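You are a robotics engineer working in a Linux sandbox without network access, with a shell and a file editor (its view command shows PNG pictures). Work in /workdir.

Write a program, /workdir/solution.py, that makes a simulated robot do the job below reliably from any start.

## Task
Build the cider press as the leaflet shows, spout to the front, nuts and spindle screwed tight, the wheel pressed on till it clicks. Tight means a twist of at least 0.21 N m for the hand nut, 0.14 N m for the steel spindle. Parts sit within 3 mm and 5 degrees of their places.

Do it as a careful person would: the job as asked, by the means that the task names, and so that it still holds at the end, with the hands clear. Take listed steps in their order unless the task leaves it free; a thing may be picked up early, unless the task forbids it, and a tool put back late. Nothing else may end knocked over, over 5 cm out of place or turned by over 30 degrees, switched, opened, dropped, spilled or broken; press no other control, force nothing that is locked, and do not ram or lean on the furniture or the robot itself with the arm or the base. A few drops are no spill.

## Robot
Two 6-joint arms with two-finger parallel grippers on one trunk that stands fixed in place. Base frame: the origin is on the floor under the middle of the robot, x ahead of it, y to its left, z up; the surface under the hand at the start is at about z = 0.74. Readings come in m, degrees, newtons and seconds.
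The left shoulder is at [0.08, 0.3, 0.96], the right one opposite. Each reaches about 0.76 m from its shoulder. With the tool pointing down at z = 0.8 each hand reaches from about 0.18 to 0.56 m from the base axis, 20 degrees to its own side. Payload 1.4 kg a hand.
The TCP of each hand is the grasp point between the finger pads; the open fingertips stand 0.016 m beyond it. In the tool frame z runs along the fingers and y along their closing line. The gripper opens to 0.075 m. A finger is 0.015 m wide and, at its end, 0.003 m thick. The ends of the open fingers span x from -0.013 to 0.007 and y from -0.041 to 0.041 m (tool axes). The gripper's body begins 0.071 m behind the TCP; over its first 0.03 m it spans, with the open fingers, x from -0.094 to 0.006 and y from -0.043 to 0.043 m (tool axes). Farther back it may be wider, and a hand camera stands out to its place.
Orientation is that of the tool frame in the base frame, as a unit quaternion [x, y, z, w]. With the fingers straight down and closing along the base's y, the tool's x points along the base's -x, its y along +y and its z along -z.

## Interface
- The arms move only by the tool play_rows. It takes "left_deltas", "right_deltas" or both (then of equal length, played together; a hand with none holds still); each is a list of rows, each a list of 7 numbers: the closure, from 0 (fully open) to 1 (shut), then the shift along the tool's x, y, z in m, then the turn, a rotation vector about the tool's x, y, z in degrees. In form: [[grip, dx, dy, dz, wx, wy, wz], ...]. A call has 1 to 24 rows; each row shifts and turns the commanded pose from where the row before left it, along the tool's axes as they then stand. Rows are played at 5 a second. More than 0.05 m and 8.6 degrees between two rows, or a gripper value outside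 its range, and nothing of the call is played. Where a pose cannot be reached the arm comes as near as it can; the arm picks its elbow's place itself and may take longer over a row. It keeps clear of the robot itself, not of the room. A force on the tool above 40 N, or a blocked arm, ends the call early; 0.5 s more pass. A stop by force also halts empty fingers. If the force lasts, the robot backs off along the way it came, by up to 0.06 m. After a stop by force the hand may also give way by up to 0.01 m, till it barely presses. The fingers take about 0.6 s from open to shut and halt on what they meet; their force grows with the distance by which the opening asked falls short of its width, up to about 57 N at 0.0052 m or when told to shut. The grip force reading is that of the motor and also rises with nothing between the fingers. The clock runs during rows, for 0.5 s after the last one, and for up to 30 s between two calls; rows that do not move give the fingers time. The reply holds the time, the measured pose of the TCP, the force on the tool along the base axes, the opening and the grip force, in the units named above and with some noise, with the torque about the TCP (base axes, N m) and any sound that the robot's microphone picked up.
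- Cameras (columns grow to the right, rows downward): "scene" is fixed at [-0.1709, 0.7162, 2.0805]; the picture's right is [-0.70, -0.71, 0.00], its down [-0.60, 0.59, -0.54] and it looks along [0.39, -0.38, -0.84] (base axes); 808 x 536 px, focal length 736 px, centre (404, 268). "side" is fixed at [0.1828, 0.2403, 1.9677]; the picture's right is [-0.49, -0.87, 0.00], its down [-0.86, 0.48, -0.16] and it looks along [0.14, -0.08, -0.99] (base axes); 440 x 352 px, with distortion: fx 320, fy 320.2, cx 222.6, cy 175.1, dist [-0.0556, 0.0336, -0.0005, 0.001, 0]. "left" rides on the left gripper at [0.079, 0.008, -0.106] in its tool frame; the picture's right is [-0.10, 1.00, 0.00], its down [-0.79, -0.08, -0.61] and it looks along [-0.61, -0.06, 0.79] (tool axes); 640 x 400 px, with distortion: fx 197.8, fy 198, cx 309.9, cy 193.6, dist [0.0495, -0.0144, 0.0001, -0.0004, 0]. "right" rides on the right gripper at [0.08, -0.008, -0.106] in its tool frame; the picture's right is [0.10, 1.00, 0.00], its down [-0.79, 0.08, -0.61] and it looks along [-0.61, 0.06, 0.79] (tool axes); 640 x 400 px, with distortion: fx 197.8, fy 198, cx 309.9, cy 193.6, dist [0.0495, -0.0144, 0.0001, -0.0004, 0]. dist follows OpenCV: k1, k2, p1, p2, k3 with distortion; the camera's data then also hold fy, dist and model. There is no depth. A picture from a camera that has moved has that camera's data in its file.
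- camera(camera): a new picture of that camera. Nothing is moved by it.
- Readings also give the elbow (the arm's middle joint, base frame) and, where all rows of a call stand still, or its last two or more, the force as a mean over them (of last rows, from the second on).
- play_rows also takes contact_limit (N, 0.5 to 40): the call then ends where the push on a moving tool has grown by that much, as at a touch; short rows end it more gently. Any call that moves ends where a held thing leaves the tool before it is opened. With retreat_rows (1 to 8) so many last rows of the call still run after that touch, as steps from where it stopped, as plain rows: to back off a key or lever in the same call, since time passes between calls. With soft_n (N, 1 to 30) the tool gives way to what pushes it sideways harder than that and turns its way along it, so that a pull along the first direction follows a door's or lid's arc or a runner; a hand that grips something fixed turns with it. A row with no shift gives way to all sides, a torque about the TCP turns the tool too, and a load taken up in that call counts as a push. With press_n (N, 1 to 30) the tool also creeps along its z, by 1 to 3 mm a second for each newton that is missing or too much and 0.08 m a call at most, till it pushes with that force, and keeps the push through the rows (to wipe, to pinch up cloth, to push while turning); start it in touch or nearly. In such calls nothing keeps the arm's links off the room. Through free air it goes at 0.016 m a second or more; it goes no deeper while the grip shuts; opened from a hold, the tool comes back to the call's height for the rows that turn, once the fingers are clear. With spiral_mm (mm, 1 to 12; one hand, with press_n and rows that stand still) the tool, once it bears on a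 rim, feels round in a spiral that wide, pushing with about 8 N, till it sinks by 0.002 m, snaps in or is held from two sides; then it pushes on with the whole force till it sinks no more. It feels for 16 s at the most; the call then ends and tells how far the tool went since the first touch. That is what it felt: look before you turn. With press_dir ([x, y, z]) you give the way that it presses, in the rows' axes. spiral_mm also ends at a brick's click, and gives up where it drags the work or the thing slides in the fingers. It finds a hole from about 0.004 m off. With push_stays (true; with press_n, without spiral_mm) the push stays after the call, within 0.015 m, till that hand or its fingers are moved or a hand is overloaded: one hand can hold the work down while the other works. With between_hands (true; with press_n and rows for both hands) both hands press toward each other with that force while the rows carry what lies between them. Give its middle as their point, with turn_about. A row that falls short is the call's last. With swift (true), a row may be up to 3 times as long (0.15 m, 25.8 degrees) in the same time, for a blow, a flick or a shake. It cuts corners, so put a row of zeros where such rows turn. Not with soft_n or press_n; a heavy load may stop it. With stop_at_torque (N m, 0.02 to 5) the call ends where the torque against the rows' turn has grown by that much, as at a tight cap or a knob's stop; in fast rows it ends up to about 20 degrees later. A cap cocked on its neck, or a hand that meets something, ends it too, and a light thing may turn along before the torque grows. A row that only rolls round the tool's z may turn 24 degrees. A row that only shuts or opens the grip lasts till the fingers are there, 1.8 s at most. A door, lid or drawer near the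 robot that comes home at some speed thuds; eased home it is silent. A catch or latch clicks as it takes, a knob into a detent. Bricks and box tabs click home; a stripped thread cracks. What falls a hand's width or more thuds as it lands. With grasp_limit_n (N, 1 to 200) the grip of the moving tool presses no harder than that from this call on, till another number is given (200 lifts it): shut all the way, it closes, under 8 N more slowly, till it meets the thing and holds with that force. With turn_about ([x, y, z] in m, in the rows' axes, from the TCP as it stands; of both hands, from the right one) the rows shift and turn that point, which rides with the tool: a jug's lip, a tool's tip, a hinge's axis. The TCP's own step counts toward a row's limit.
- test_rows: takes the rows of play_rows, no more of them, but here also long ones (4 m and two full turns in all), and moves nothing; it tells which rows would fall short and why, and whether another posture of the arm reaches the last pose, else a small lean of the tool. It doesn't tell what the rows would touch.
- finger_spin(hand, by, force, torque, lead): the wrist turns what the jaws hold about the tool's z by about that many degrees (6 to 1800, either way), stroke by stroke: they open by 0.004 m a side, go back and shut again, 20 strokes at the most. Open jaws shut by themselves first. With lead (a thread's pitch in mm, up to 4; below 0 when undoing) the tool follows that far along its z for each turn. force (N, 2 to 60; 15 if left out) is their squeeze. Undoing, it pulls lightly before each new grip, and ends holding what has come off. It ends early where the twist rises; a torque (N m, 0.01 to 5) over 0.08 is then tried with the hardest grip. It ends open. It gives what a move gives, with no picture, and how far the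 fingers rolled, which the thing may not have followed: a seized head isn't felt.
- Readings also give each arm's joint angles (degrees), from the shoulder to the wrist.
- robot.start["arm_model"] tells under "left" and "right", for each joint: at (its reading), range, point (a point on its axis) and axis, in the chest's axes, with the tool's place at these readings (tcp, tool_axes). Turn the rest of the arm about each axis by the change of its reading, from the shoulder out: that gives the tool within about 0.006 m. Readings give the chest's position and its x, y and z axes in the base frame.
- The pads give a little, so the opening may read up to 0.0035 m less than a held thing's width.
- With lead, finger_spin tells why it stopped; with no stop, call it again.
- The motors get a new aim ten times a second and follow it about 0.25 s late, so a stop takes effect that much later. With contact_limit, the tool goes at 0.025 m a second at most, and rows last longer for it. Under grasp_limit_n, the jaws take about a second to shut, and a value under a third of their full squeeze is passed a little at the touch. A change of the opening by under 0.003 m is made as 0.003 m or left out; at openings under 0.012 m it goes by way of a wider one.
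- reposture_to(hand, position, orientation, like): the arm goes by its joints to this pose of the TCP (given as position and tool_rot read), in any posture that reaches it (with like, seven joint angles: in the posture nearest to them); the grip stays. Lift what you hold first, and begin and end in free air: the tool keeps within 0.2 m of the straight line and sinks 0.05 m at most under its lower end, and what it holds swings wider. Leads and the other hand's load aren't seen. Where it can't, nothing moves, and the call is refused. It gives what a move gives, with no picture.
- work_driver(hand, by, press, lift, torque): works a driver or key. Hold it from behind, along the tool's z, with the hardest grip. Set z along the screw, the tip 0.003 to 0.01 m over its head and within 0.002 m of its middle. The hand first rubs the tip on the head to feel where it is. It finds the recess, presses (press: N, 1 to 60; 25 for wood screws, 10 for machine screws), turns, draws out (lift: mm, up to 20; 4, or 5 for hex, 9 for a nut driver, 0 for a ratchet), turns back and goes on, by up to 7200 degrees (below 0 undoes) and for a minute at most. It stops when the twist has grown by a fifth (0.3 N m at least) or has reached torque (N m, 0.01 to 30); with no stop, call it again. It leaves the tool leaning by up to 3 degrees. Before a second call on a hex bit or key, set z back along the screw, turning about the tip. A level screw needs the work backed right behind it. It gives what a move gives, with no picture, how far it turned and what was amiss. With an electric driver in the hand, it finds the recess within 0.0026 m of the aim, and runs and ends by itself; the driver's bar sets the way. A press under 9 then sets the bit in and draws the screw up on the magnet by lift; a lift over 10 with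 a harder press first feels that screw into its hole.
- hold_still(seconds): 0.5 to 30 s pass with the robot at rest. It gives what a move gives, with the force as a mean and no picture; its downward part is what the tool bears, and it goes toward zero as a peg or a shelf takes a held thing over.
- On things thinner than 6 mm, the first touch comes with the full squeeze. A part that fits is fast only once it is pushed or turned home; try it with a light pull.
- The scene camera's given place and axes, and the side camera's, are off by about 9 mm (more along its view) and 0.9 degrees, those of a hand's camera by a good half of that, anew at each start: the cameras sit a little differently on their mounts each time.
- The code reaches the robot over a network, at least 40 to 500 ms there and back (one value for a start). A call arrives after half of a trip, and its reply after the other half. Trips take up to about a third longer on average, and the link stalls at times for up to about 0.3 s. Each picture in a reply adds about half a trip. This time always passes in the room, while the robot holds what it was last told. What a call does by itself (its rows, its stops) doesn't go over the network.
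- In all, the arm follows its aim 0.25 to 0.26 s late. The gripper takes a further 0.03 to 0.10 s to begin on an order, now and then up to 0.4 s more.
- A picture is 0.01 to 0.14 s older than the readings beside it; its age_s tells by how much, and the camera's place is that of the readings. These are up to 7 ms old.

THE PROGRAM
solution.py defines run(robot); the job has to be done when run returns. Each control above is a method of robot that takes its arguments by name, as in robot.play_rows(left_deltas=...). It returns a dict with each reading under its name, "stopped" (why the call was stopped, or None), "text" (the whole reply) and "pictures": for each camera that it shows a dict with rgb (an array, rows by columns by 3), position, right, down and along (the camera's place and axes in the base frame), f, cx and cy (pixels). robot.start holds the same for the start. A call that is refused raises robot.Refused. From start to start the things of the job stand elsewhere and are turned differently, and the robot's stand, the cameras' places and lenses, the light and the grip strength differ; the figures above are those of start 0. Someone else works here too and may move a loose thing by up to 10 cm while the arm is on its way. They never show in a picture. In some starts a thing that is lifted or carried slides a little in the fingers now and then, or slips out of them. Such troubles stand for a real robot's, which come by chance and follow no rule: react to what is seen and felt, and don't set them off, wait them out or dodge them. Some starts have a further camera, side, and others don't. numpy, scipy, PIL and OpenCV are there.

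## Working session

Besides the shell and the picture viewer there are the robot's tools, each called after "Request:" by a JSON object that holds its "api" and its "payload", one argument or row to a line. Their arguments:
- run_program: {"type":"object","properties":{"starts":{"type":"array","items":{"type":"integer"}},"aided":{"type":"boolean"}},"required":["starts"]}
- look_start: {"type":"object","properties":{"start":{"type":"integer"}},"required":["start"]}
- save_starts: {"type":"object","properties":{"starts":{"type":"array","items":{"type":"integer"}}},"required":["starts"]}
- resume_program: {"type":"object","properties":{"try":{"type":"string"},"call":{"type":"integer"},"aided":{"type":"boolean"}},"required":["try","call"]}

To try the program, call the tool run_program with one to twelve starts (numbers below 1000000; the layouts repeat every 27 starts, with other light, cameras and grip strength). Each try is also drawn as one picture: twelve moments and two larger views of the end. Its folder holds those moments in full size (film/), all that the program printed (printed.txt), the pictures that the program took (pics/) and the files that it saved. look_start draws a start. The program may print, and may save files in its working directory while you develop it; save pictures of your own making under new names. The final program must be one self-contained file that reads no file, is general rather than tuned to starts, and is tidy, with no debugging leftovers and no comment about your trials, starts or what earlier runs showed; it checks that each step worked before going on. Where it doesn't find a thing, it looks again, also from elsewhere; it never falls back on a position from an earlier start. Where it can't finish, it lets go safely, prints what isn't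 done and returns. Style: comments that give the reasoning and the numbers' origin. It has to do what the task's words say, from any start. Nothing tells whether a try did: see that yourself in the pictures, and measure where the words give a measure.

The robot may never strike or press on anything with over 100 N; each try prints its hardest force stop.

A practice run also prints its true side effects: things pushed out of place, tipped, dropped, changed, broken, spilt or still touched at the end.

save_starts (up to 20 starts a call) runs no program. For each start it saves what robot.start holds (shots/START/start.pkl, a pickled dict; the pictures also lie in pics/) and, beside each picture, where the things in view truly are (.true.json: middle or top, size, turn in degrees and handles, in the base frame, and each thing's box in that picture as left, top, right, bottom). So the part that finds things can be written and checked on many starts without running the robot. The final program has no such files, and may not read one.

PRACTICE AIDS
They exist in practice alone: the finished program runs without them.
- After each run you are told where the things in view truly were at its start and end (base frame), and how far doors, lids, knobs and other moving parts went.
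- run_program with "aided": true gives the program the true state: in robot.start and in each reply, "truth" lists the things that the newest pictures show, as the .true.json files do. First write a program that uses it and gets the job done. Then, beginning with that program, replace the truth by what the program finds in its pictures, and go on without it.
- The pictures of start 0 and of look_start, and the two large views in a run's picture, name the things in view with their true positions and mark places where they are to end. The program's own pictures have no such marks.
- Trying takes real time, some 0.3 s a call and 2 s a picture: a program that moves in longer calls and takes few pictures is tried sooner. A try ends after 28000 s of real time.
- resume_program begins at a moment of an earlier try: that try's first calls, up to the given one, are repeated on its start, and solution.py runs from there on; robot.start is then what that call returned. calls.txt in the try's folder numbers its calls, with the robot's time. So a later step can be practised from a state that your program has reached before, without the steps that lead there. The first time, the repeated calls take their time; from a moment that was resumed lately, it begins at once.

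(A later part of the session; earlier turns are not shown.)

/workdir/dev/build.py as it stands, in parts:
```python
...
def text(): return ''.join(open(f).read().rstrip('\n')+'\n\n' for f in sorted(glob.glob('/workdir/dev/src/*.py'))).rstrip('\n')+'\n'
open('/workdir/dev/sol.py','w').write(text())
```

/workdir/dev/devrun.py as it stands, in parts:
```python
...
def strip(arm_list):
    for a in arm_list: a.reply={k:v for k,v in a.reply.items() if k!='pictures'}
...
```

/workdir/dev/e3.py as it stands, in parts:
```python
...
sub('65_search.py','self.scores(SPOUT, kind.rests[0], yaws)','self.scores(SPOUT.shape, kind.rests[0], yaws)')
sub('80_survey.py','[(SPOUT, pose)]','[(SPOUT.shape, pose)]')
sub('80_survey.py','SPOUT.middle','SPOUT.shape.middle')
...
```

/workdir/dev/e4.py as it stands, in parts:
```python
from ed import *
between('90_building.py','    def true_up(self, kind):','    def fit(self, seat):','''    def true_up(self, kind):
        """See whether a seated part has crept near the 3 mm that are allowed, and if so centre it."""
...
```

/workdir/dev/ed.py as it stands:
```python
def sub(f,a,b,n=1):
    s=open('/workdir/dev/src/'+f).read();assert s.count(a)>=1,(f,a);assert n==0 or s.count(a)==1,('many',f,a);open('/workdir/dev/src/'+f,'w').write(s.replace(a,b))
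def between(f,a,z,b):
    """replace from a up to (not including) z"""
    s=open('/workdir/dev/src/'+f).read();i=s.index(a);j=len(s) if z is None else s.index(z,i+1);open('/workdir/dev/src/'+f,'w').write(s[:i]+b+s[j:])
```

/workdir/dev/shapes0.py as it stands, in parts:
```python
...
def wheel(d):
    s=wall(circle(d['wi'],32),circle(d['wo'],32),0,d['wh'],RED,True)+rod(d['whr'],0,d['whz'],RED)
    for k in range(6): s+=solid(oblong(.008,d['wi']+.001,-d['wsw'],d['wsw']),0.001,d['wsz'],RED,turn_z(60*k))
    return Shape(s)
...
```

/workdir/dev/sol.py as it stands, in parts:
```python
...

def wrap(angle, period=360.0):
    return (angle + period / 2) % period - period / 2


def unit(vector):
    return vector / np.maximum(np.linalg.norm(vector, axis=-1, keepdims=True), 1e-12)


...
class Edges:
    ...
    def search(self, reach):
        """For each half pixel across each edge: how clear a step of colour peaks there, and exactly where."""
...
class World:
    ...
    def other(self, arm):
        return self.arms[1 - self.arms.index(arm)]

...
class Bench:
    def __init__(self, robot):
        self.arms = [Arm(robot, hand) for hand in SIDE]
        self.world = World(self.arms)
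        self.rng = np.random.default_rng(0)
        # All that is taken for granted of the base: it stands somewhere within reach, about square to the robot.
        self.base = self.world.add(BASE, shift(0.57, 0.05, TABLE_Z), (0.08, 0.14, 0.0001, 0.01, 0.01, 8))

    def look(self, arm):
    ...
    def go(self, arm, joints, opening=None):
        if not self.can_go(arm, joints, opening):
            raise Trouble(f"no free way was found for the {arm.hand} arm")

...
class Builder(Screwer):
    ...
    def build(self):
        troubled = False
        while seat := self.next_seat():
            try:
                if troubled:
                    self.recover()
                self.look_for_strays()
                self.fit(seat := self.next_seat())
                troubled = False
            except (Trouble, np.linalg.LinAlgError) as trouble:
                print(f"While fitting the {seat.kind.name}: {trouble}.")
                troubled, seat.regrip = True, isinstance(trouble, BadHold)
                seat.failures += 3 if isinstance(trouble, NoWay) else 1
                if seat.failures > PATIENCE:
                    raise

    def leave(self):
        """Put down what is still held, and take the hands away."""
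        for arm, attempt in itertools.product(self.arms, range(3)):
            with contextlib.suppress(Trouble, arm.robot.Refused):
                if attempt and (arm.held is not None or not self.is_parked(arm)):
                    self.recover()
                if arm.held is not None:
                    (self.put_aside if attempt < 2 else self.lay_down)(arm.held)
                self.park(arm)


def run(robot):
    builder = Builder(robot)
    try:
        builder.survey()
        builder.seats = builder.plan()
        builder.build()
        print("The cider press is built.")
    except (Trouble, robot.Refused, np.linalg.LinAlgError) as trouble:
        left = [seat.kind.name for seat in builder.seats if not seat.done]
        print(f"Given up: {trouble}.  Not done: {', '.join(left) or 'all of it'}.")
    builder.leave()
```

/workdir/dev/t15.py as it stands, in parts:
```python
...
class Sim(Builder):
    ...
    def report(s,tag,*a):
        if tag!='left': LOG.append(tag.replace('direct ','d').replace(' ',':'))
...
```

```bash
cd /workdir/dev; sed -n 2130,2552p sol.py
```

```text
                self.coax(thing, seat, stage)
                if not self.has_passed(thing, seat, stage):
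                    return False
                start = arm.tool()
        return seat.has(thing)

    def look_at_seat(self, thing, seat):
        """See how a held thing stands in its seat.  Touching the pan may have shifted that."""
        if seat.on.kind in (PAN, RING):
            self.world.loosen(self.world.all_of(PAN)[0], CREEP)
        self.look_at_held(thing, 0.5)
        self.report("look", thing, seat)

    def has_passed(self, thing, seat, stage):
        self.look_at_seat(thing, seat)
        off = seat.offset(thing, stage.point)
        return off[2] < stage.gate and size(off[:2]) < 0.004 + seat.play

    def coax(self, thing, seat, stage):
        """Rub a thing that has caught over its seat with a light push, most widely along the camera's line of sight."""
        arm, turns = thing.holder, np.linspace(0, 1, 21)[1:, None]
        spiral = turn_z(900 * turns[:, 0])[:, :3, 0] * np.minimum(np.minimum(2.5 * turns, 1), 8 * (1 - turns))
        pose = seat.pose() @ stage.poses[-1]
        pose = moved(pose, (apply(thing.place(), stage.point) - apply(pose, stage.point)) * UP)
        if stage.pivot is None:
            sight = (pose - arm.camera())[:3, 3]
            poses = moved(pose, apply(turn_z(np.degrees(np.arctan2(sight[1], sight[0]))), spiral * (0.0035, 0.002, 0)))
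        else:
            poses = pose @ shift(*stage.pivot) @ turn_z(1.3 * spiral[:, 0]) @ shift(*-stage.pivot)
        arm.follow(arm.joints_to(moved(poses, -0.003 * turns * UP) @ inverse(thing.pose)), 0.05, free=False, press=1.5)
        arm.push([0.7])

    def insert(self, thing, seat):
        """Get a held thing into its seat.  Where that fails, lift it, look at it from two sides and aim anew."""
        arm = thing.holder
        for attempt in range(5):
            self.look_at_held(thing)
            if attempt or thing.kind in (NUT, SPINDLE, WHEEL) or not thing.confirmed():
                self.cross_check(thing)
            self.turn_costs(thing, seat)
            # The far end goes first, where the wrist's give takes it anyway, unless that overstretches the arm.
            far = np.copysign(1, (thing.place() - arm.links()[3])[:3, 3] @ seat.pose()[:3, 0])
            stages = seat.stages(min((far, -far), key=lambda side: 0.6 * (side != far) + strain(
                arm.joints_to(seat.pose(0.006) @ seat.stages(side)[0].poses[0] @ inverse(thing.pose)))))
            there = self.hover(thing, seat, stages[0])
            self.report("hover", thing, seat)
            if there and self.enter(thing, seat, stages):
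                return
            rise = seat.entry + 0.008 - seat.offset(thing, stages[0].point)[2]
            arm.follow(arm.line(moved(arm.tool(), max(rise, 0.004 if there else 0.015) * UP)), 0.15, free=False)
            arm.pin()
        raise BadHold(f"the {thing.kind.name} did not go into its seat")

    def off_axis(self, pose):
        return (pose - self.base.pose)[:3, 3] * [1, 1, 0]

    def centre(self, thing, seat):
        """Bring a held thing onto the axis of the press, within the play of its seat, just short of resting there."""
        arm = thing.holder
        for attempt in range(5):
            off = seat.misfit(thing)
            if size(self.off_axis(thing.place())) < 0.0007 + 0.00015 * attempt and off[2] < seat.free + 0.002:
                return
            home = thing.place() @ inverse(from_step(off))
            goal = moved(home, seat.free * UP - self.off_axis(home))
            arm.settle(goal @ inverse(thing.pose), 0.0005, thing.pose[:3, 3], 0.0015, 2, free=False)
            self.look_at_seat(thing, seat)

    def press_home(self, thing):
        """Push ever harder till a click is heard.  Push fits take up to 25 N, and the joints' friction about 5.

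        A push ends within its call, since the robot takes itself for blocked where a call ends with one.
        """
        arm = thing.holder
        joints = arm.joints
        for force in (15, 21, 26, 31, 36):
            arm.push([*np.linspace(0, force, 11)[1:], force, force, *np.linspace(force, 0, 10)], joints)
            self.report("press %d" % force, thing, None)
            if any(sound in arm.sounds for sound in ("snap", "click")):
                return
        raise BadHold(f"the {thing.kind.name} did not click")

    def let_go(self, thing, seat):
        """Open the hand, draw it back, and see that the thing sits as it should."""
        arm = thing.holder
        # Like turns cannot be told apart, so the part's frame may as well be that of its seat.
        seat.turn = seat.turn @ turn_z(yaw_of(inverse(seat.pose()) @ thing.place())) if seat.spins else np.eye(4)
        self.world.put(thing, seat.pose(), ASKEW, on=seat.on)
        self.back_off(arm)
        for _ in itertools.chain([self.look(arm)], itertools.islice(self.views_of(thing.middle(), 0.25, []), 3)):
            self.report("left", thing, seat, arm)
            if thing.confirmed() and seat.fits(thing):
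                play, twist = seat.play + 0.0002, 90 if seat.spins else 1.5
                self.world.tie(thing, seat.on, seat.misfit(thing), (play, play, 0.0005, seat.sway, seat.sway, twist))
                thing.seated = True
                return
            self.world.loosen(thing, ASKEW)
        raise Trouble(f"the {thing.kind.name} sits askew") if thing.confirmed() else missing(thing)

# --------------------------------------------------------------------------------------
# Getting a part into a hand with a hold that suits its seat: at once, after setting it down
# elsewhere, from the other hand, or after drawing it within reach.
# --------------------------------------------------------------------------------------

# What a second grip counts for, on top of the costs of its postures.
DETOUR = 3.0
# Where a fingertip sinks in behind the wall of a ring, or behind the wheel's rim between two spokes, in mm.
HOOKS = {RING: apply(turn_z(np.arange(0, 360, 5)), [(40, 0, 18)]), HOOP: apply(turn_z(np.arange(0, 360, 5)), [(40, 0, 15.5)]),
         WHEEL: apply(turn_z(np.arange(30, 360, 60)), [(26, 0, 6)])}


class Fetcher(Handler):
    def has_room(self, thing, pose, gap):
        """Whether a thing can lie at this pose: on the table, and this far from all else."""
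        points = apply(pose, thing.kind.shape.cloud)
        return ((points[:, :2] @ self.table[:, :2].T + self.table[:, 2]).max() < 0.01
                and gaps_to(points, self.world.scene([thing]), gap).min() > gap)

    def stopovers(self, thing, takes, gives):
        """Seats in which a thing can wait: free slots of the ring for a stave, then places on the table with room."""
        if thing.kind is STAVE:
            yield from (seat for seat in self.seats if seat.kind is STAVE and not any(map(seat.has, self.world.all_of(STAVE)))
                        and seat is not self.next_seat())
        spots = self.rng.uniform((0.25, -0.6, TABLE_Z), (0.6, 0.75, TABLE_Z), (1500, 3))
        # Both arms that are to work there should find it at a handy distance, about 0.36 m.
        far = sum(np.min([np.abs(size((spots - shoulder(site.arm.hand)[:3, 3])[:, :2]) - 0.36) for site in sites], 0) ** 2
                  for sites in (takes, gives))
        poses = moved(turn_z(self.rng.uniform(0, 360, len(spots))) @ thing.kind.rests[0], spots)
        order = np.argsort(far + self.rng.uniform(0, 0.01, len(spots)))
        for pose in itertools.islice((pose for pose in poses[order] if self.has_room(thing, pose, 0.02)), 30):
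            yield Seat(thing.kind, self.base, scaled(inverse(self.base.pose) @ pose, 1 / MM), entry=12)

    def by_stopover(self, thing, takes, gives):
        """The best way to set a thing down for another hold: its cost, and what does it."""
        kind, scene, ways = thing.kind, self.world.scene([thing]), [(np.inf, None, None, None)]
        for stop in self.stopovers(thing, takes, gives):
            leaves = [Site(take.arm, kind, stop.pose(), kind.rise, scene, np.isfinite(take.cost)) for take in takes]
            if any(np.isfinite(leave.cost.min()) for leave in leaves):
                onward = min((Site(give.arm, kind, stop.pose(), kind.rise, scene, np.isfinite(give.cost)).cost + give.cost).min()
                             for give in gives)
                ways += [((take.cost + leave.cost).min() + onward, take, leave, stop) for take, leave in zip(takes, leaves)]
        cost, take, leave, stop = min(ways, key=lambda way: way[0])

        def do():
            self.take(thing, take, (take.cost + leave.cost).argmin())
            self.set_down(thing, stop)

        return cost + DETOUR, do

    def set_down(self, thing, seat):
        arm = thing.holder
        self.carry_to(thing, seat)
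        if seat in self.seats:
            self.insert(thing, seat)
            self.let_go(thing, seat)
            thing.seated = False
            return
        self.look_at_held(thing)
        arm.follow(arm.line(seat.pose(-0.002) @ inverse(thing.pose)), 0.12, free=False)
        off = (thing.place() - seat.pose())[:3, 3]
        if off[2] > 0.006:
            raise Trouble(f"the {thing.kind.name} did not come down to the table")
        self.world.put(thing, moved(seat.pose(), off * [1, 1, 0]), SET_DOWN if lean_of(seat.pose()) < 5 else ROLLING)
        self.back_off(arm)
        self.look(arm)

    def offers(self, thing, take, give):
        """Promising ways to hold a thing out to the other hand: a rough cost, the hold, and the posture."""
        (grips, holds), giver, count = holds_of(thing.kind), take.arm, 60
        seconds = self.rng.permutation(np.argsort(give.cost)[:min(np.isfinite(give.cost).sum(), 150)])[:60]
        wanted = (thing.kind.alike[self.rng.integers(thing.kind.turns, size=(2, len(seconds)))] @ holds[seconds]).reshape(-1, 4, 4)
        body, scene = (-0.02, 0, -0.08, 1), self.world.scene([thing])
        for grip, _ in itertools.product(thing.kind.grips, range(5)):
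            first = np.where(grips == grip, take.cost + self.rng.uniform(0, 3, len(holds)), np.inf).argmin()
            if grips[first] is grip and np.isfinite(take.cost[first]):
                tools = leaning(self.rng.uniform((0.3, -0.1, 0.98), (0.44, 0.1, 1.12), (count, 3)),
                                -SIDE[giver.hand] * self.rng.uniform(10, 100, count), self.rng.uniform(30, 110, count),
                                self.rng.uniform(-110, 110, count))
                joints, carried = giver.joints_to(tools), (thing.kind.shape, inverse(holds[first]))
                # The hands' bodies need room, and the part's weight should not swing it between the pads.
                crowded = 12 * np.exp(-(size(wanted @ body - holds[first] @ body) / 0.1) ** 2)
                others = strain(joints_for(give.arm.hand, (tools @ carried[1])[:, None] @ wanted))
                lever = np.cross(apply(carried[1], thing.kind.shape.middle), tools[:, 2, :3])[:, 1]
                own = take.cost[first] + strain(joints) + 150 * thing.kind.mass * np.abs(lever)
                rough = own + (others + crowded + np.tile(give.cost[seconds], 2)).min(1)
                k = rough.argmin()
                if np.isfinite(rough[k]) and clearance(giver, joints[[k]], grip.width, scene, 0.02, carried)[0] > 1:
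                    yield rough[k], own[k], take, first, joints[k], give

    def by_hand(self, thing, takes, gives):
        """The best way to pass a thing from one hand to the other: its cost, and what does it."""
        kind, (grips, holds), best = thing.kind, holds_of(thing.kind), (np.inf,)
        offers = [offer for take in takes for give in gives if take.arm is not give.arm
                  for offer in self.offers(thing, take, give)]
        for _, own, take, first, joints, give in sorted(offers, key=lambda offer: offer[0])[:40]:
            pose = take.arm.tool(joints) @ inverse(holds[first])
            if own + give.cost.min() < best[0]:
                cost = own + self.meeting(thing, pose, take.arm, joints, grips[first], give)[0]
                best = min(best, (cost, take, first, pose, give), key=lambda way: way[0])

        def do():
            _, take, first, pose, give = best
            giver = take.arm
            self.take(thing, take, first)
            turn = kind.alike[size(to_step(thing.pose @ kind.alike @ holds[first])[:, 3:]).argmin()]
            self.park(give.arm)
            self.go(giver, giver.joints_to(pose @ inverse(thing.pose @ turn)))
            self.look_at_held(thing)
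            cost, retake, second = self.meeting(thing, thing.place(), giver, giver.joints, giver.grip, give)
            if not np.isfinite(cost):
                raise Trouble(f"the other hand cannot get at the {kind.name}")
            self.take(thing, retake, second)

        return best[0] + DETOUR, do

    def meeting(self, thing, pose, giver, joints, grip, give):
        """Cost, site and hold for taking a thing out of a hand, which has to open and draw back afterwards."""
        scene = self.world.scene([thing]) + giver.outline(joints, grip.width) + giver.outline(joints, grip.opening)[:1] \
            + giver.outline(giver.joints_to(giver.tool(joints) @ shift(z=-STANDOFF)), grip.opening)
        retake = Site(give.arm, thing.kind, pose, 0, scene, np.isfinite(give.cost))
        costs = retake.cost + give.cost
        return costs.min(), retake, costs.argmin()

    def draw_near(self, thing):
        """Draw a ring or wheel that is out of reach toward a shoulder, with the shut fingers laid over its near wall."""
        arm = min(self.arms, key=lambda arm: size(thing.middle() - shoulder(arm.hand)[:3, 3]))
        scene, heading, count = self.world.scene([thing]), heading_to(arm.hand, thing.middle()), 600
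        pulls = [-length * turn_z(heading + aside)[:3, 0] for length in (0.11, 0.08, 0.05) for aside in (0, -15, 15, -30, 30)]
        pull = next((pull for pull in pulls if all(self.has_room(thing, moved(thing.pose, part * pull), 0.008)
                                                  for part in (0.5, 0.75, 1))), None)
        if pull is None or thing.kind not in HOOKS or lean_of(thing.pose) > 5:
            raise NoWay(f"the {thing.kind.name} is out of reach")
        tip = max(apply(thing.pose, HOOKS[thing.kind][:, 0] * MM), key=lambda tip: tip @ pull)
        tilts = self.rng.uniform(40, 68, count)
        tools = leaning(tip, heading + self.rng.uniform(-15, 15, count), tilts, self.rng.uniform(-110, 110, count)) \
            @ shift(z=-FINGER[0, 0] * MM)
        costs = 0.1 * tilts
        for by in (-0.004 * UP, 0.025 * UP, pull - 0.004 * UP):
            joints = arm.joints_to(moved(tools, by))
            costs = costs + strain(joints) + np.where(clearance(arm, joints, 0, scene) > 0.8, 0, np.inf)
        if not np.isfinite(costs.min()):
            raise NoWay(f"the {thing.kind.name} is out of reach")
        hook = inverse(thing.pose) @ tools[costs.argmin()]
        self.report("hook tilt %.0f cost %.1f" % (tilts[costs.argmin()], costs.min()), None, None, arm)
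        self.park(self.world.other(arm))
        self.go(arm, arm.joints_to(moved(thing.pose @ hook, 0.025 * UP)), 0)
        self.look(arm)
        arm.follow(arm.line(thing.pose @ hook), 0.15, free=False)
        start, tool = thing.pose, arm.tool()
        arm.follow([arm.joints], free=False, press=3)
        arm.follow(arm.line(moved(tool, pull), tool), 0.2, free=False, press=3)
        drawn = (arm.tool() - tool)[:3, 3] * [1, 1, 0]
        arm.follow(arm.line(moved(arm.tool(), 0.04 * UP)), 0.3, free=False)
        self.world.put(thing, moved(start, drawn), (0.012, 0.012, 0.0001, 0.05, 0.05, 12))
        self.look(arm)

    def put_aside(self, thing):
        """Set a held thing down wherever it can be."""
        take, kind, scene = InHand(thing), thing.kind, self.world.scene([thing])
        for stop in self.stopovers(thing, [take], [take]):
            if np.isfinite(Site(take.arm, kind, stop.pose(), kind.rise, scene, np.isfinite(take.cost)).cost.min()):
                return self.set_down(thing, stop)
        raise NoWay(f"there is no place to set the {kind.name} down")

    def lay_down(self, thing):
        """The last resort: lower a held thing onto whatever is under it, and let go there."""
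        arm = thing.holder
        for _ in range(40):
            before = arm.tool()
            arm.follow(arm.line(moved(before, -0.012 * UP)), 0.2, free=False)
            if (before - arm.tool())[2, 3] < 0.004:
                break
        self.world.put(thing, thing.place(), ROLLING)
        self.back_off(arm)

    def site_of(self, thing, seat, arm, chosen=None):
        """Where an arm takes a thing.  One that is in its seat already is only just lifted."""
        if thing.holder is arm:
            return InHand(thing)
        rise = 0.002 if seat.has(thing) else thing.kind.rise
        return Site(arm, thing.kind, thing.pose, rise, self.world.scene([thing]), chosen)

    def missed_later(self, things, seat):
        """For each of some like things, what it costs to fill the other seats of their kind without it."""
        later = [other for other in self.seats if other.kind is seat.kind and other is not seat and not other.done]
        if len(things) == 1 or not later:
            return dict.fromkeys(things, 0)
        takes, table = np.array([[self.site_of(thing, seat, arm).cost for arm in self.arms] for thing in things]), []
        for k, other in enumerate(later):
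            scene = self.world.scene() + [(seat.kind.shape, before.pose()) for before in [seat] + later[:k]]
            # The later a seat comes, the fewer things will still stand in each other's way.
            table.append(self.costs_to(other, takes, scene) * 0.85 ** (k + 1))
        tables = [np.delete(table, k, 1) for k in range(len(things))]
        return {thing: rest[linear_sum_assignment(rest)].sum() for thing, rest in zip(things, tables)}

    def costs_to(self, seat, takes, scene):
        """The cost of bringing each of some things to a seat, given that of taking it for each arm and hold."""
        gives = np.array([seat.site(arm, scene).cost for arm in self.arms])
        return np.minimum((takes + gives).min((1, 2)), min(gives.min(), 100) + 3 * DETOUR)

    def fetch(self, things, seat):
        """Take one of these like things with a hold that suits the seat.  Returns it."""
        kind, later = things[0].kind, self.missed_later(things, seat)
        for _ in range(5):
            arms = [things[0].holder] if things[0].holder else self.arms
            gives = [seat.site(arm, self.world.scene(things[:len(things) == 1])) for arm in self.arms]
            gives, ways = [give for give in gives if np.isfinite(give.cost.min())], [(np.inf, np.inf, None, None)]
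            if not gives:
                raise NoWay(f"the place of the {kind.name} is out of reach")
            for thing, give in itertools.product(things, [give for give in gives if give.arm in arms]):
                take = self.site_of(thing, seat, give.arm, np.isfinite(give.cost))
                # After a mishap another hold may do better, and one that has just failed is given up.
                costs = take.cost + give.cost + self.rng.uniform(0, min(seat.failures, 3), len(take.cost))
                costs += np.inf if thing.holder is not None and seat.regrip else 0
                ways.append((costs.min() + later[thing], costs.min(), thing,
                             functools.partial(self.take, thing, take, costs.argmin())))
            _, cost, thing, do = min(ways, key=lambda way: way[0])
            self.report("direct %s %.1f" % (kind.name, cost), None, None, self.arms[0])
            if cost > AWKWARD and not (seat.has(things[0]) and np.isfinite(cost)):
                sites = {thing: [self.site_of(thing, seat, arm) for arm in arms] for thing in things}
                handy = min(things, key=lambda thing: min(site.cost.min() for site in sites[thing]) + later[thing])
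                takes = [site for site in sites[handy] if np.isfinite(site.cost.min())]
                detours = (self.by_hand, self.by_stopover) if kind in (STAVE, BEAM) else (self.by_stopover, self.by_hand)
                for detour in detours if takes else ():
                    other = detour(handy, takes, gives)
                    self.report("%s %.1f" % (detour.__name__, other[0]), None, None, self.arms[0])
                    if other[0] < cost:
                        (cost, do), thing = other, handy
                    if cost < 2 * AWKWARD:
                        break
                if np.isinf(cost):
                    thing, do = handy, functools.partial(self.put_aside if handy.holder else self.draw_near, handy)
            seat.thing, seat.regrip, things = thing, False, [thing]
            do()
            if thing.holder is not None:
                return thing
        raise NoWay(f"no hold was found for the {kind.name}")

# --------------------------------------------------------------------------------------
# Screwing.  An upright tool does not reach the threads, so the leaning hand swings round them.
# --------------------------------------------------------------------------------------

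# A grip of 25 N slips at about 0.5 N m, so a stroke that runs into the seat does no harm.
RUNNING_GRIP = 25
# How far a part on its thread may be off what a stroke should have made of it.
STROKE = (0.0001, 0.0001, 0.0004, 0.1, 0.1, 3)


class Thread:
    """Pitch, and height on the base at which the part comes to bear, in mm; the twist that is asked for in N m."""

    def __init__(self, pitch, home, tight):
        self.pitch, self.home = pitch * MM, home * MM
        # The joints' friction alone reads as up to 0.1 N m, and the twist should hold with half to spare.
        self.reading = 1.5 * tight + 0.12


class Screwer(Fetcher):
    def best_stroke(self, thing, travel, whim):
        """The arm, hold and length for strokes that can go on till the part has sunk by `travel`."""
        kind, (grips, holds), strokes = thing.kind, holds_of(thing.kind), []
        for arm in self.arms:
            site = Site(arm, kind, moved(thing.pose, -travel * UP), travel, self.world.scene([thing]), grips == grips[0])
            costs = site.costs + self.rng.uniform(0, whim, site.costs.shape)
            # A stroke ends on a like turn of the part, so that the next grip meets two flats again.
            for count in range(1, 1 + kind.turns * 135 // 360):
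                costs = np.maximum(site.costs, np.roll(costs, 1, 0))
                turn, hold = np.unravel_index(costs.argmin(), costs.shape)
                length = count * 360 / kind.turns
                strokes.append((costs.min() + 200 / length, arm, kind.alike[turn] @ holds[hold], length))
        cost, arm, hold, length = min(strokes, key=lambda stroke: stroke[0])
        if not np.isfinite(cost):
            raise NoWay(f"no hand can turn the {kind.name}")
        return arm, hold, length

    def screw(self, thing, thread, whim):
        """Turn a part down its thread, and on till it is tight."""

        def to_go():
            return (inverse(self.base.pose) @ thing.pose)[2, 3] - thread.home

        def arc(start, end):
            yaws = np.linspace(start, end, 2 + int(abs(end - start) / 7))[1:]
            return arm.joints_to(thing.pose @ turn_z(-yaws) @ shift(z=-thread.pitch * yaws / 360 * (end > start)) @ hold)

        arm, hold, length = self.best_stroke(thing, max(to_go(), 0.001), whim)
        self.reach_for(thing, arm, thing.kind.grips[0], hold)
        lead, first = thread.pitch * length / 360, thing.pose
        self.report("strokes %s %d tilt %d" % (arm.hand, length, lean_of(hold @ turn_x(180))), thing, None, arm)
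        for stroke in range(int(max(to_go(), 0) / lead + 900 / length)):
            # A picture tells the height to about 1.5 mm.  Near the seat the twist is felt every few degrees.
            near, turned, twist = to_go() < lead + 0.0017 + 0.001 * whim, 0, 0
            # The part lags the hand a little.  Every stroke ends at the same place, so that this does not add up.
            end = length + yaw_of(inverse(first) @ thing.pose)
            self.shut_on(thing, arm, 200 if near else RUNNING_GRIP)
            while turned < end and twist < thread.reading:
                further = min(turned + (end if not near else 10 if twist < 0.1 else 5), end)
                arm.follow(arc(turned, further), free=False, press=1.5 * (stroke < 3))
                turned, twist = further, arm.reply[arm.hand + "_torque"][2]
                self.report("turn %d %.1f %.2f %.1f" % (stroke, turned, twist, to_go() / MM), thing, None, arm)
            if twist >= thread.reading:
                arm.push([0])
                thing.pose = thing.pose @ turn_z(-turned) @ shift(z=-thread.pitch * turned / 360)
                self.back_off(arm)
                self.world.loosen(thing, STROKE)
                self.look(arm)
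                if to_go() > 0.003:
                    raise Trouble(f"the {thing.kind.name} sticks {to_go() / MM:.0f} mm above its seat")
                return
            arm.set_fingers(arm.grip.opening)
            thing.pose = thing.pose @ turn_z(length - end) @ shift(z=-lead)
            arm.follow(arc(length, 0))
            arm.pin()
            self.world.loosen(thing, STROKE)
            self.look(arm)
            arm.settle(thing.pose @ hold, 0.0015, tries=2)
        raise Trouble(f"the {thing.kind.name} did not get tight")

# --------------------------------------------------------------------------------------
# The job, step by step as on the leaflet.
# --------------------------------------------------------------------------------------

# A part with this much play or more is set onto the axis of the press by sight.
```

```bash
cd /workdir; ls runs/042_start222 runs/042_start222/pics | head -20; head -c 900 runs/042_start222/calls.txt; echo; cat dev/devrun.py | head -70; python -c "import pyflakes" ; df -h /workdir | tail -1; du -sh runs
```

```text
runs/042_start222:
calls.txt
film
film.png
follow.pkl
log.txt
pics
printed.txt
snap
solution.py
st

runs/042_start222/pics:
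000_left.json
000_left.png
000_right.json
000_right.png
000_scene.json
000_scene.png
000_side.json
1 0.9 s reposture_to
2 1.9 s reposture_to
3 2.7 s reposture_to
4 6.3 s play_rows
5 7.1 s reposture_to
6 9.6 s play_rows
7 9.7 s camera
8 10.8 s reposture_to
9 14.6 s play_rows
10 14.7 s camera
11 15.9 s reposture_to
12 19.5 s play_rows
13 19.6 s camera
14 20.7 s reposture_to
15 24.3 s play_rows
16 27.9 s play_rows
17 28.0 s camera
18 28.9 s reposture_to
19 31.5 s play_rows
20 31.6 s camera
21 32.5 s reposture_to
22 35.5 s play_rows
23 35.6 s camera
24 36.5 s reposture_to
25 38.5 s play_rows
26 38.6 s camera
27 39.5 s reposture_to
28 42.2 s play_rows
29 42.3 s camera
30 43.2 s reposture_to
31 45.8 s play_rows
32 46.0 s camera
33 46.9 s reposture_to
34 49.1 s play_rows
35 49.2 s camera
36 50.1 s reposture_to
37 53.8 s play_rows
38 54.6 s reposture_to
39 58.0 s play_rows
40 61.2 s play_rows
41 61.3 s camera
42 62.4 s reposture_to
43 65.9 s play_rows
44 69.3 s play_rows
45 69.4 s camera
46 7
"""Development harness: counts calls, saves states for offline replay and for resume_program."""
import sys,time,pickle,copyreg,os,glob,traceback
sys.path.insert(0,'/workdir');sys.path.insert(0,'/workdir/dev')
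import numpy as np,cv2
np.set_printoptions(precision=2,suppress=True,linewidth=200)
import sol
from sol import *
Thing.on=None
KINDS={k.name:k for k in vars(sol).values() if isinstance(k,Kind)}
def kind_named(n): return KINDS[n]
copyreg.pickle(Kind,lambda k:(kind_named,(k.name,)))
_si=Shape.__init__
Shape.__init__=lambda s,solids:_si(s,[(c if c.ndim==3 else c.reshape(2,-1,3),a,b) for c,a,b in solids])
copyreg.pickle(Shape,lambda s:(Shape,(s.solids,)))
class Proxy:
    def __init__(s,robot): s.robot=robot;s.n=0;s.start=robot.start;s.Refused=robot.Refused;s.truth={};s.t=0;s.wait=0;s.last=None
    def __getattr__(s,name):
        if name.startswith('__'): raise AttributeError(name)
        def call(**kw):
            t=time.time();s.n+=1;r=getattr(s.robot,name)(**kw);s.wait+=time.time()-t;s.t=r.get('t',s.t)
            if name=='camera': s.last=r
            if r.get('heard') or r.get('stopped'): print('!! call',s.n,name,'heard',r.get('heard'),'stopped',r.get('stopped'))
            return r
        return call
    def __reduce__(s): return (int,(s.n,))
def save(obj,name):
    with open(name,'wb') as f: pickle.dump(obj,f)
def strip(arm_list):
    for a in arm_list: a.reply={k:v for k,v in a.reply.items() if k!='pictures'}
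VERBOSE=[1]
_absorb=World.absorb
def absorb(self,shot,*a,**k):
    rb=shot.arm.robot
    if isinstance(rb,Proxy):
        if not hasattr(shot,'n'): shot.n=rb.n;shot.truth=(rb.last or {}).get('truth')
        strip(self.arms);os.makedirs('st',exist_ok=True);rgb=shot.picture.rgb;shot.picture.rgb=None
        if not os.path.exists('st/%04d.pkl'%shot.n): save((self,shot),'st/%04d.pkl'%shot.n)
        shot.picture.rgb=rgb
    t=time.process_time();cam=shot.arm.camera(shot.joints);r=_absorb(self,shot,*a,**k)
    if VERBOSE[0]:
        d=to_step(inverse(cam)@shot.picture.pose)
        print('  #%s %s cam %.1fmm %.2f° (%.1fs)'%(getattr(shot,'n','?'),shot.arm.hand[0],size(d[:3])*1e3,size(d[3:]),time.process_time()-t),' '.join('%s%s%d/%d'%(x.kind.name[:3],'*' if x.holder else '',x.match*100,x.points) for x in self.things if x.points>7 and (VERBOSE[0]>1 or x.holder or not x.confirmed() or x.kind is BASE)))
    return r
World.absorb=absorb
_shot=Shot.__init__
def shot_init(self,arm,other):
    _shot(self,arm,other)
    if isinstance(arm.robot,Proxy): self.n=arm.robot.n;self.truth=(arm.robot.last or {}).get('truth')
Shot.__init__=shot_init
def rundir(run): return sorted(glob.glob(f'/workdir/runs/{run}')or glob.glob(f'/workdir/runs/{run}*'))[-1] if not run.startswith('/') else run
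def picfile(run,n):
    run=rundir(run)
    fs=sorted((f for f in glob.glob(f'{run}/pics/*.png') if not os.path.basename(f).startswith('000')),key=lambda f:int(os.path.basename(f).split('_')[0]))
    cs=[int(l.split()[0]) for l in open(f'{run}/calls.txt') if l.split()[-1]=='camera']
    st=[int(os.path.basename(f)[:4]) for f in sorted(glob.glob(f'{run}/st/*.pkl'))]
    if n not in cs or st[-1]!=cs[-1]: cs=st
    return fs[cs.index(n)-len(cs)]
def load(run,n):
    """(world, shot) as they were before picture n was absorbed"""
    run=rundir(run)
    w,s=pickle.load(open(f'{run}/st/%04d.pkl'%n,'rb'))
    w.rng=getattr(w,'rng',np.random.default_rng(0));upgrade(w)
    s.picture.rgb=cv2.imread(picfile(run,n))[...,::-1].copy();s.picture.gains=np.ones(3,np.float32)
    return w,s
def draw(w,shot,scale=2,crop=None,extra=(),gamma=.8):
    pic=shot.picture;scene=w.scene()+list(extra);n=len(scene);scene+=shot.aim()
    rgb=pic.rgb*pic.gains;im=np.clip((rgb[...,::-1]/np.percentile(rgb,90))**gamma*220,0,255).astype(np.uint8);im=cv2.resize(im,None,fx=scale,fy=scale,interpolation=cv2.INTER_CUBIC)
    for k in range(n+1):
        e=Edges(pic,scene,k)
        for (u,v),su in zip((e.pixels+.5)*scale-.5,e.sure):
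/dev/vda        252G  9.9G   72G  13% /
7.6G	runsTraceback (most recent call last):
  File "<string>", line 1, in <module>
    import pyflakes
ModuleNotFoundError: No module named 'pyflakes'
```

```bash
cd /workdir/dev; cat > src/00_head.py <<'E'
"""Builds the cider press of the leaflet: pan, ring, eight staves, hoop, ram, beam, two nuts, spindle, wheel.

The arms' readings are off by millimetres and degrees, while the parts fit to about one millimetre.  So all is done
by sight: the edges of known shapes in the hand cameras' pictures feed one Kalman filter, which holds the errors of
both arms and the poses of all things.  Each part is taken with a hold that suits its seat, watched on its way in,
and looked at again once the hand has let go.  After a mishap the things are found anew and the step is repeated.
"""
E
head -12 src/10_geometry.py | head -3
cat > e5.py <<'E'
from ed import *
sub('90_building.py','''            except (Trouble, np.linalg.LinAlgError) as trouble:''','''            except self.mishaps as trouble:''')
sub('90_building.py','''            with contextlib.suppress(Trouble, arm.robot.Refused):''','''            with contextlib.suppress(*self.mishaps):''')
sub('90_building.py','''    except (Trouble, robot.Refused, np.linalg.LinAlgError) as trouble:''','''    except builder.mishaps as trouble:''')
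sub('80_survey.py','''        self.rng = np.random.default_rng(0)
''','''        self.rng = np.random.default_rng(0)
        # A fit to a picture that breaks down in its numbers (a ValueError) is a mishap like any other.
        self.mishaps = (Trouble, robot.Refused, ValueError)
''')
E
python e5.py; python build.py
cat > final.py <<'E'
"""dev/sol.py without the report lines -> /workdir/solution.py; lists unused names"""
import ast,re,collections,sys
src=''.join(l for l in open('/workdir/dev/sol.py') if 'self.report(' not in l)
tree=ast.parse(src);use=collections.Counter()
for n in ast.walk(tree):
    if isinstance(n,ast.Name) and isinstance(n.ctx,ast.Load): use[n.id]+=1
    if isinstance(n,ast.Attribute) and isinstance(n.ctx,ast.Load): use[n.attr]+=1
for n in ast.walk(tree):
    if isinstance(n,(ast.FunctionDef,ast.ClassDef)) and not use[n.name] and not n.name.startswith('__'): print('unused def',n.name,n.lineno)
    if isinstance(n,ast.Attribute) and isinstance(n.ctx,ast.Store) and not use[n.attr]: print('unused attr',n.attr,n.lineno)
    if isinstance(n,ast.Name) and isinstance(n.ctx,ast.Store) and not use[n.id] and n.id!='_': print('unused name',n.id,n.lineno)
    if isinstance(n,ast.FunctionDef):
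        loads={m.id for m in ast.walk(n) if isinstance(m,ast.Name) and isinstance(m.ctx,ast.Load)}
        for m in ast.walk(n):
            if isinstance(m,ast.Name) and isinstance(m.ctx,ast.Store) and m.id not in loads and m.id!='_': print('unused local',n.name,m.id,m.lineno)
            if isinstance(m,ast.arg) and m.arg not in loads and m.arg not in('self','_'): print('unused arg',n.name,m.arg,m.lineno)
    if isinstance(n,(ast.Import,ast.ImportFrom)):
        for a in n.names:
            if not use[a.asname or a.name]: print('unused import',a.name)
print('longest',max(map(len,src.splitlines())),'lines',src.count('\n'),'over 130:',[i+1 for i,l in enumerate(src.splitlines()) if len(l)>130])
print([l.strip()[:100] for l in src.splitlines() if re.search(r'truth|open\(|pickle|trial|debug|print\(|\bruns?\b|start \d',l)])
open(sys.argv[1] if sys.argv[1:] else '/workdir/solution.py','w').write(src)
E
python final.py; cd ..; python -c "import solution"; sed -n 1,12p solution.py; sed -n 70,110p dev/devrun.py | grep -n "report" | cut -c1-120
```

```text
import collections
import contextlib
import functools
unused def wrap 114
longest 132 lines 2726 over 130: [661, 1476, 2302]
['run = np.abs(change * np.cumprod(ways[::-1] == ways[-1], 0)[::-1]).sum(0)', 'went = (run > 1) | ((self.joints - start) * ways[-1] > 0.12) & (len(stops) == 1)', '# A grip of 25 N slips at about 0.5 N m, so a stroke that runs into the seat does no harm.', 'print(f"The {kind.name} stays {size(self.drift(seat.thing)) / MM:.1f} mm off the axis.")', 'print(f"While fitting the {seat.kind.name}: {trouble}.")', 'def run(robot):', 'print("The cider press is built.")', 'print(f"Given up: {trouble}.  Not done: {\', \'.join(left) or \'all of it\'}.")']
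"""Builds the cider press of the leaflet: pan, ring, eight staves, hoop, ram, beam, two nuts, spindle, wheel.

The arms' readings are off by millimetres and degrees, while the parts fit to about one millimetre.  So all is done
by sight: the edges of known shapes in the hand cameras' pictures feed one Kalman filter, which holds the errors of
both arms and the poses of all things.  Each part is taken with a hold that suits its seat, watched on its way in,
and looked at again once the hand has let go.  After a mishap the things are found anew and the step is repeated.
"""

import collections
import contextlib
import functools
import heapq
```

```bash
cd /workdir/dev; python - <<'E'
from ed import *
between('10_geometry.py','def wrap(angle','def unit(vector)','')
s=open('devrun.py').read()
s=s.replace("Thing.on=None\n","Thing.on=None\ndef wrap(angle,period=360.0): return (angle+period/2)%period-period/2\n",1);open('devrun.py','w').write(s)
E
python build.py; python final.py; cd ..; python -c "import solution"; cp -r dev/src dev/src_043
```

```text
longest 132 lines 2722 over 130: [657, 1472, 2298]
['run = np.abs(change * np.cumprod(ways[::-1] == ways[-1], 0)[::-1]).sum(0)', 'went = (run > 1) | ((self.joints - start) * ways[-1] > 0.12) & (len(stops) == 1)', '# A grip of 25 N slips at about 0.5 N m, so a stroke that runs into the seat does no harm.', 'print(f"The {kind.name} stays {size(self.drift(seat.thing)) / MM:.1f} mm off the axis.")', 'print(f"While fitting the {seat.kind.name}: {trouble}.")', 'def run(robot):', 'print("The cider press is built.")', 'print(f"Given up: {trouble}.  Not done: {\', \'.join(left) or \'all of it\'}.")']
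```

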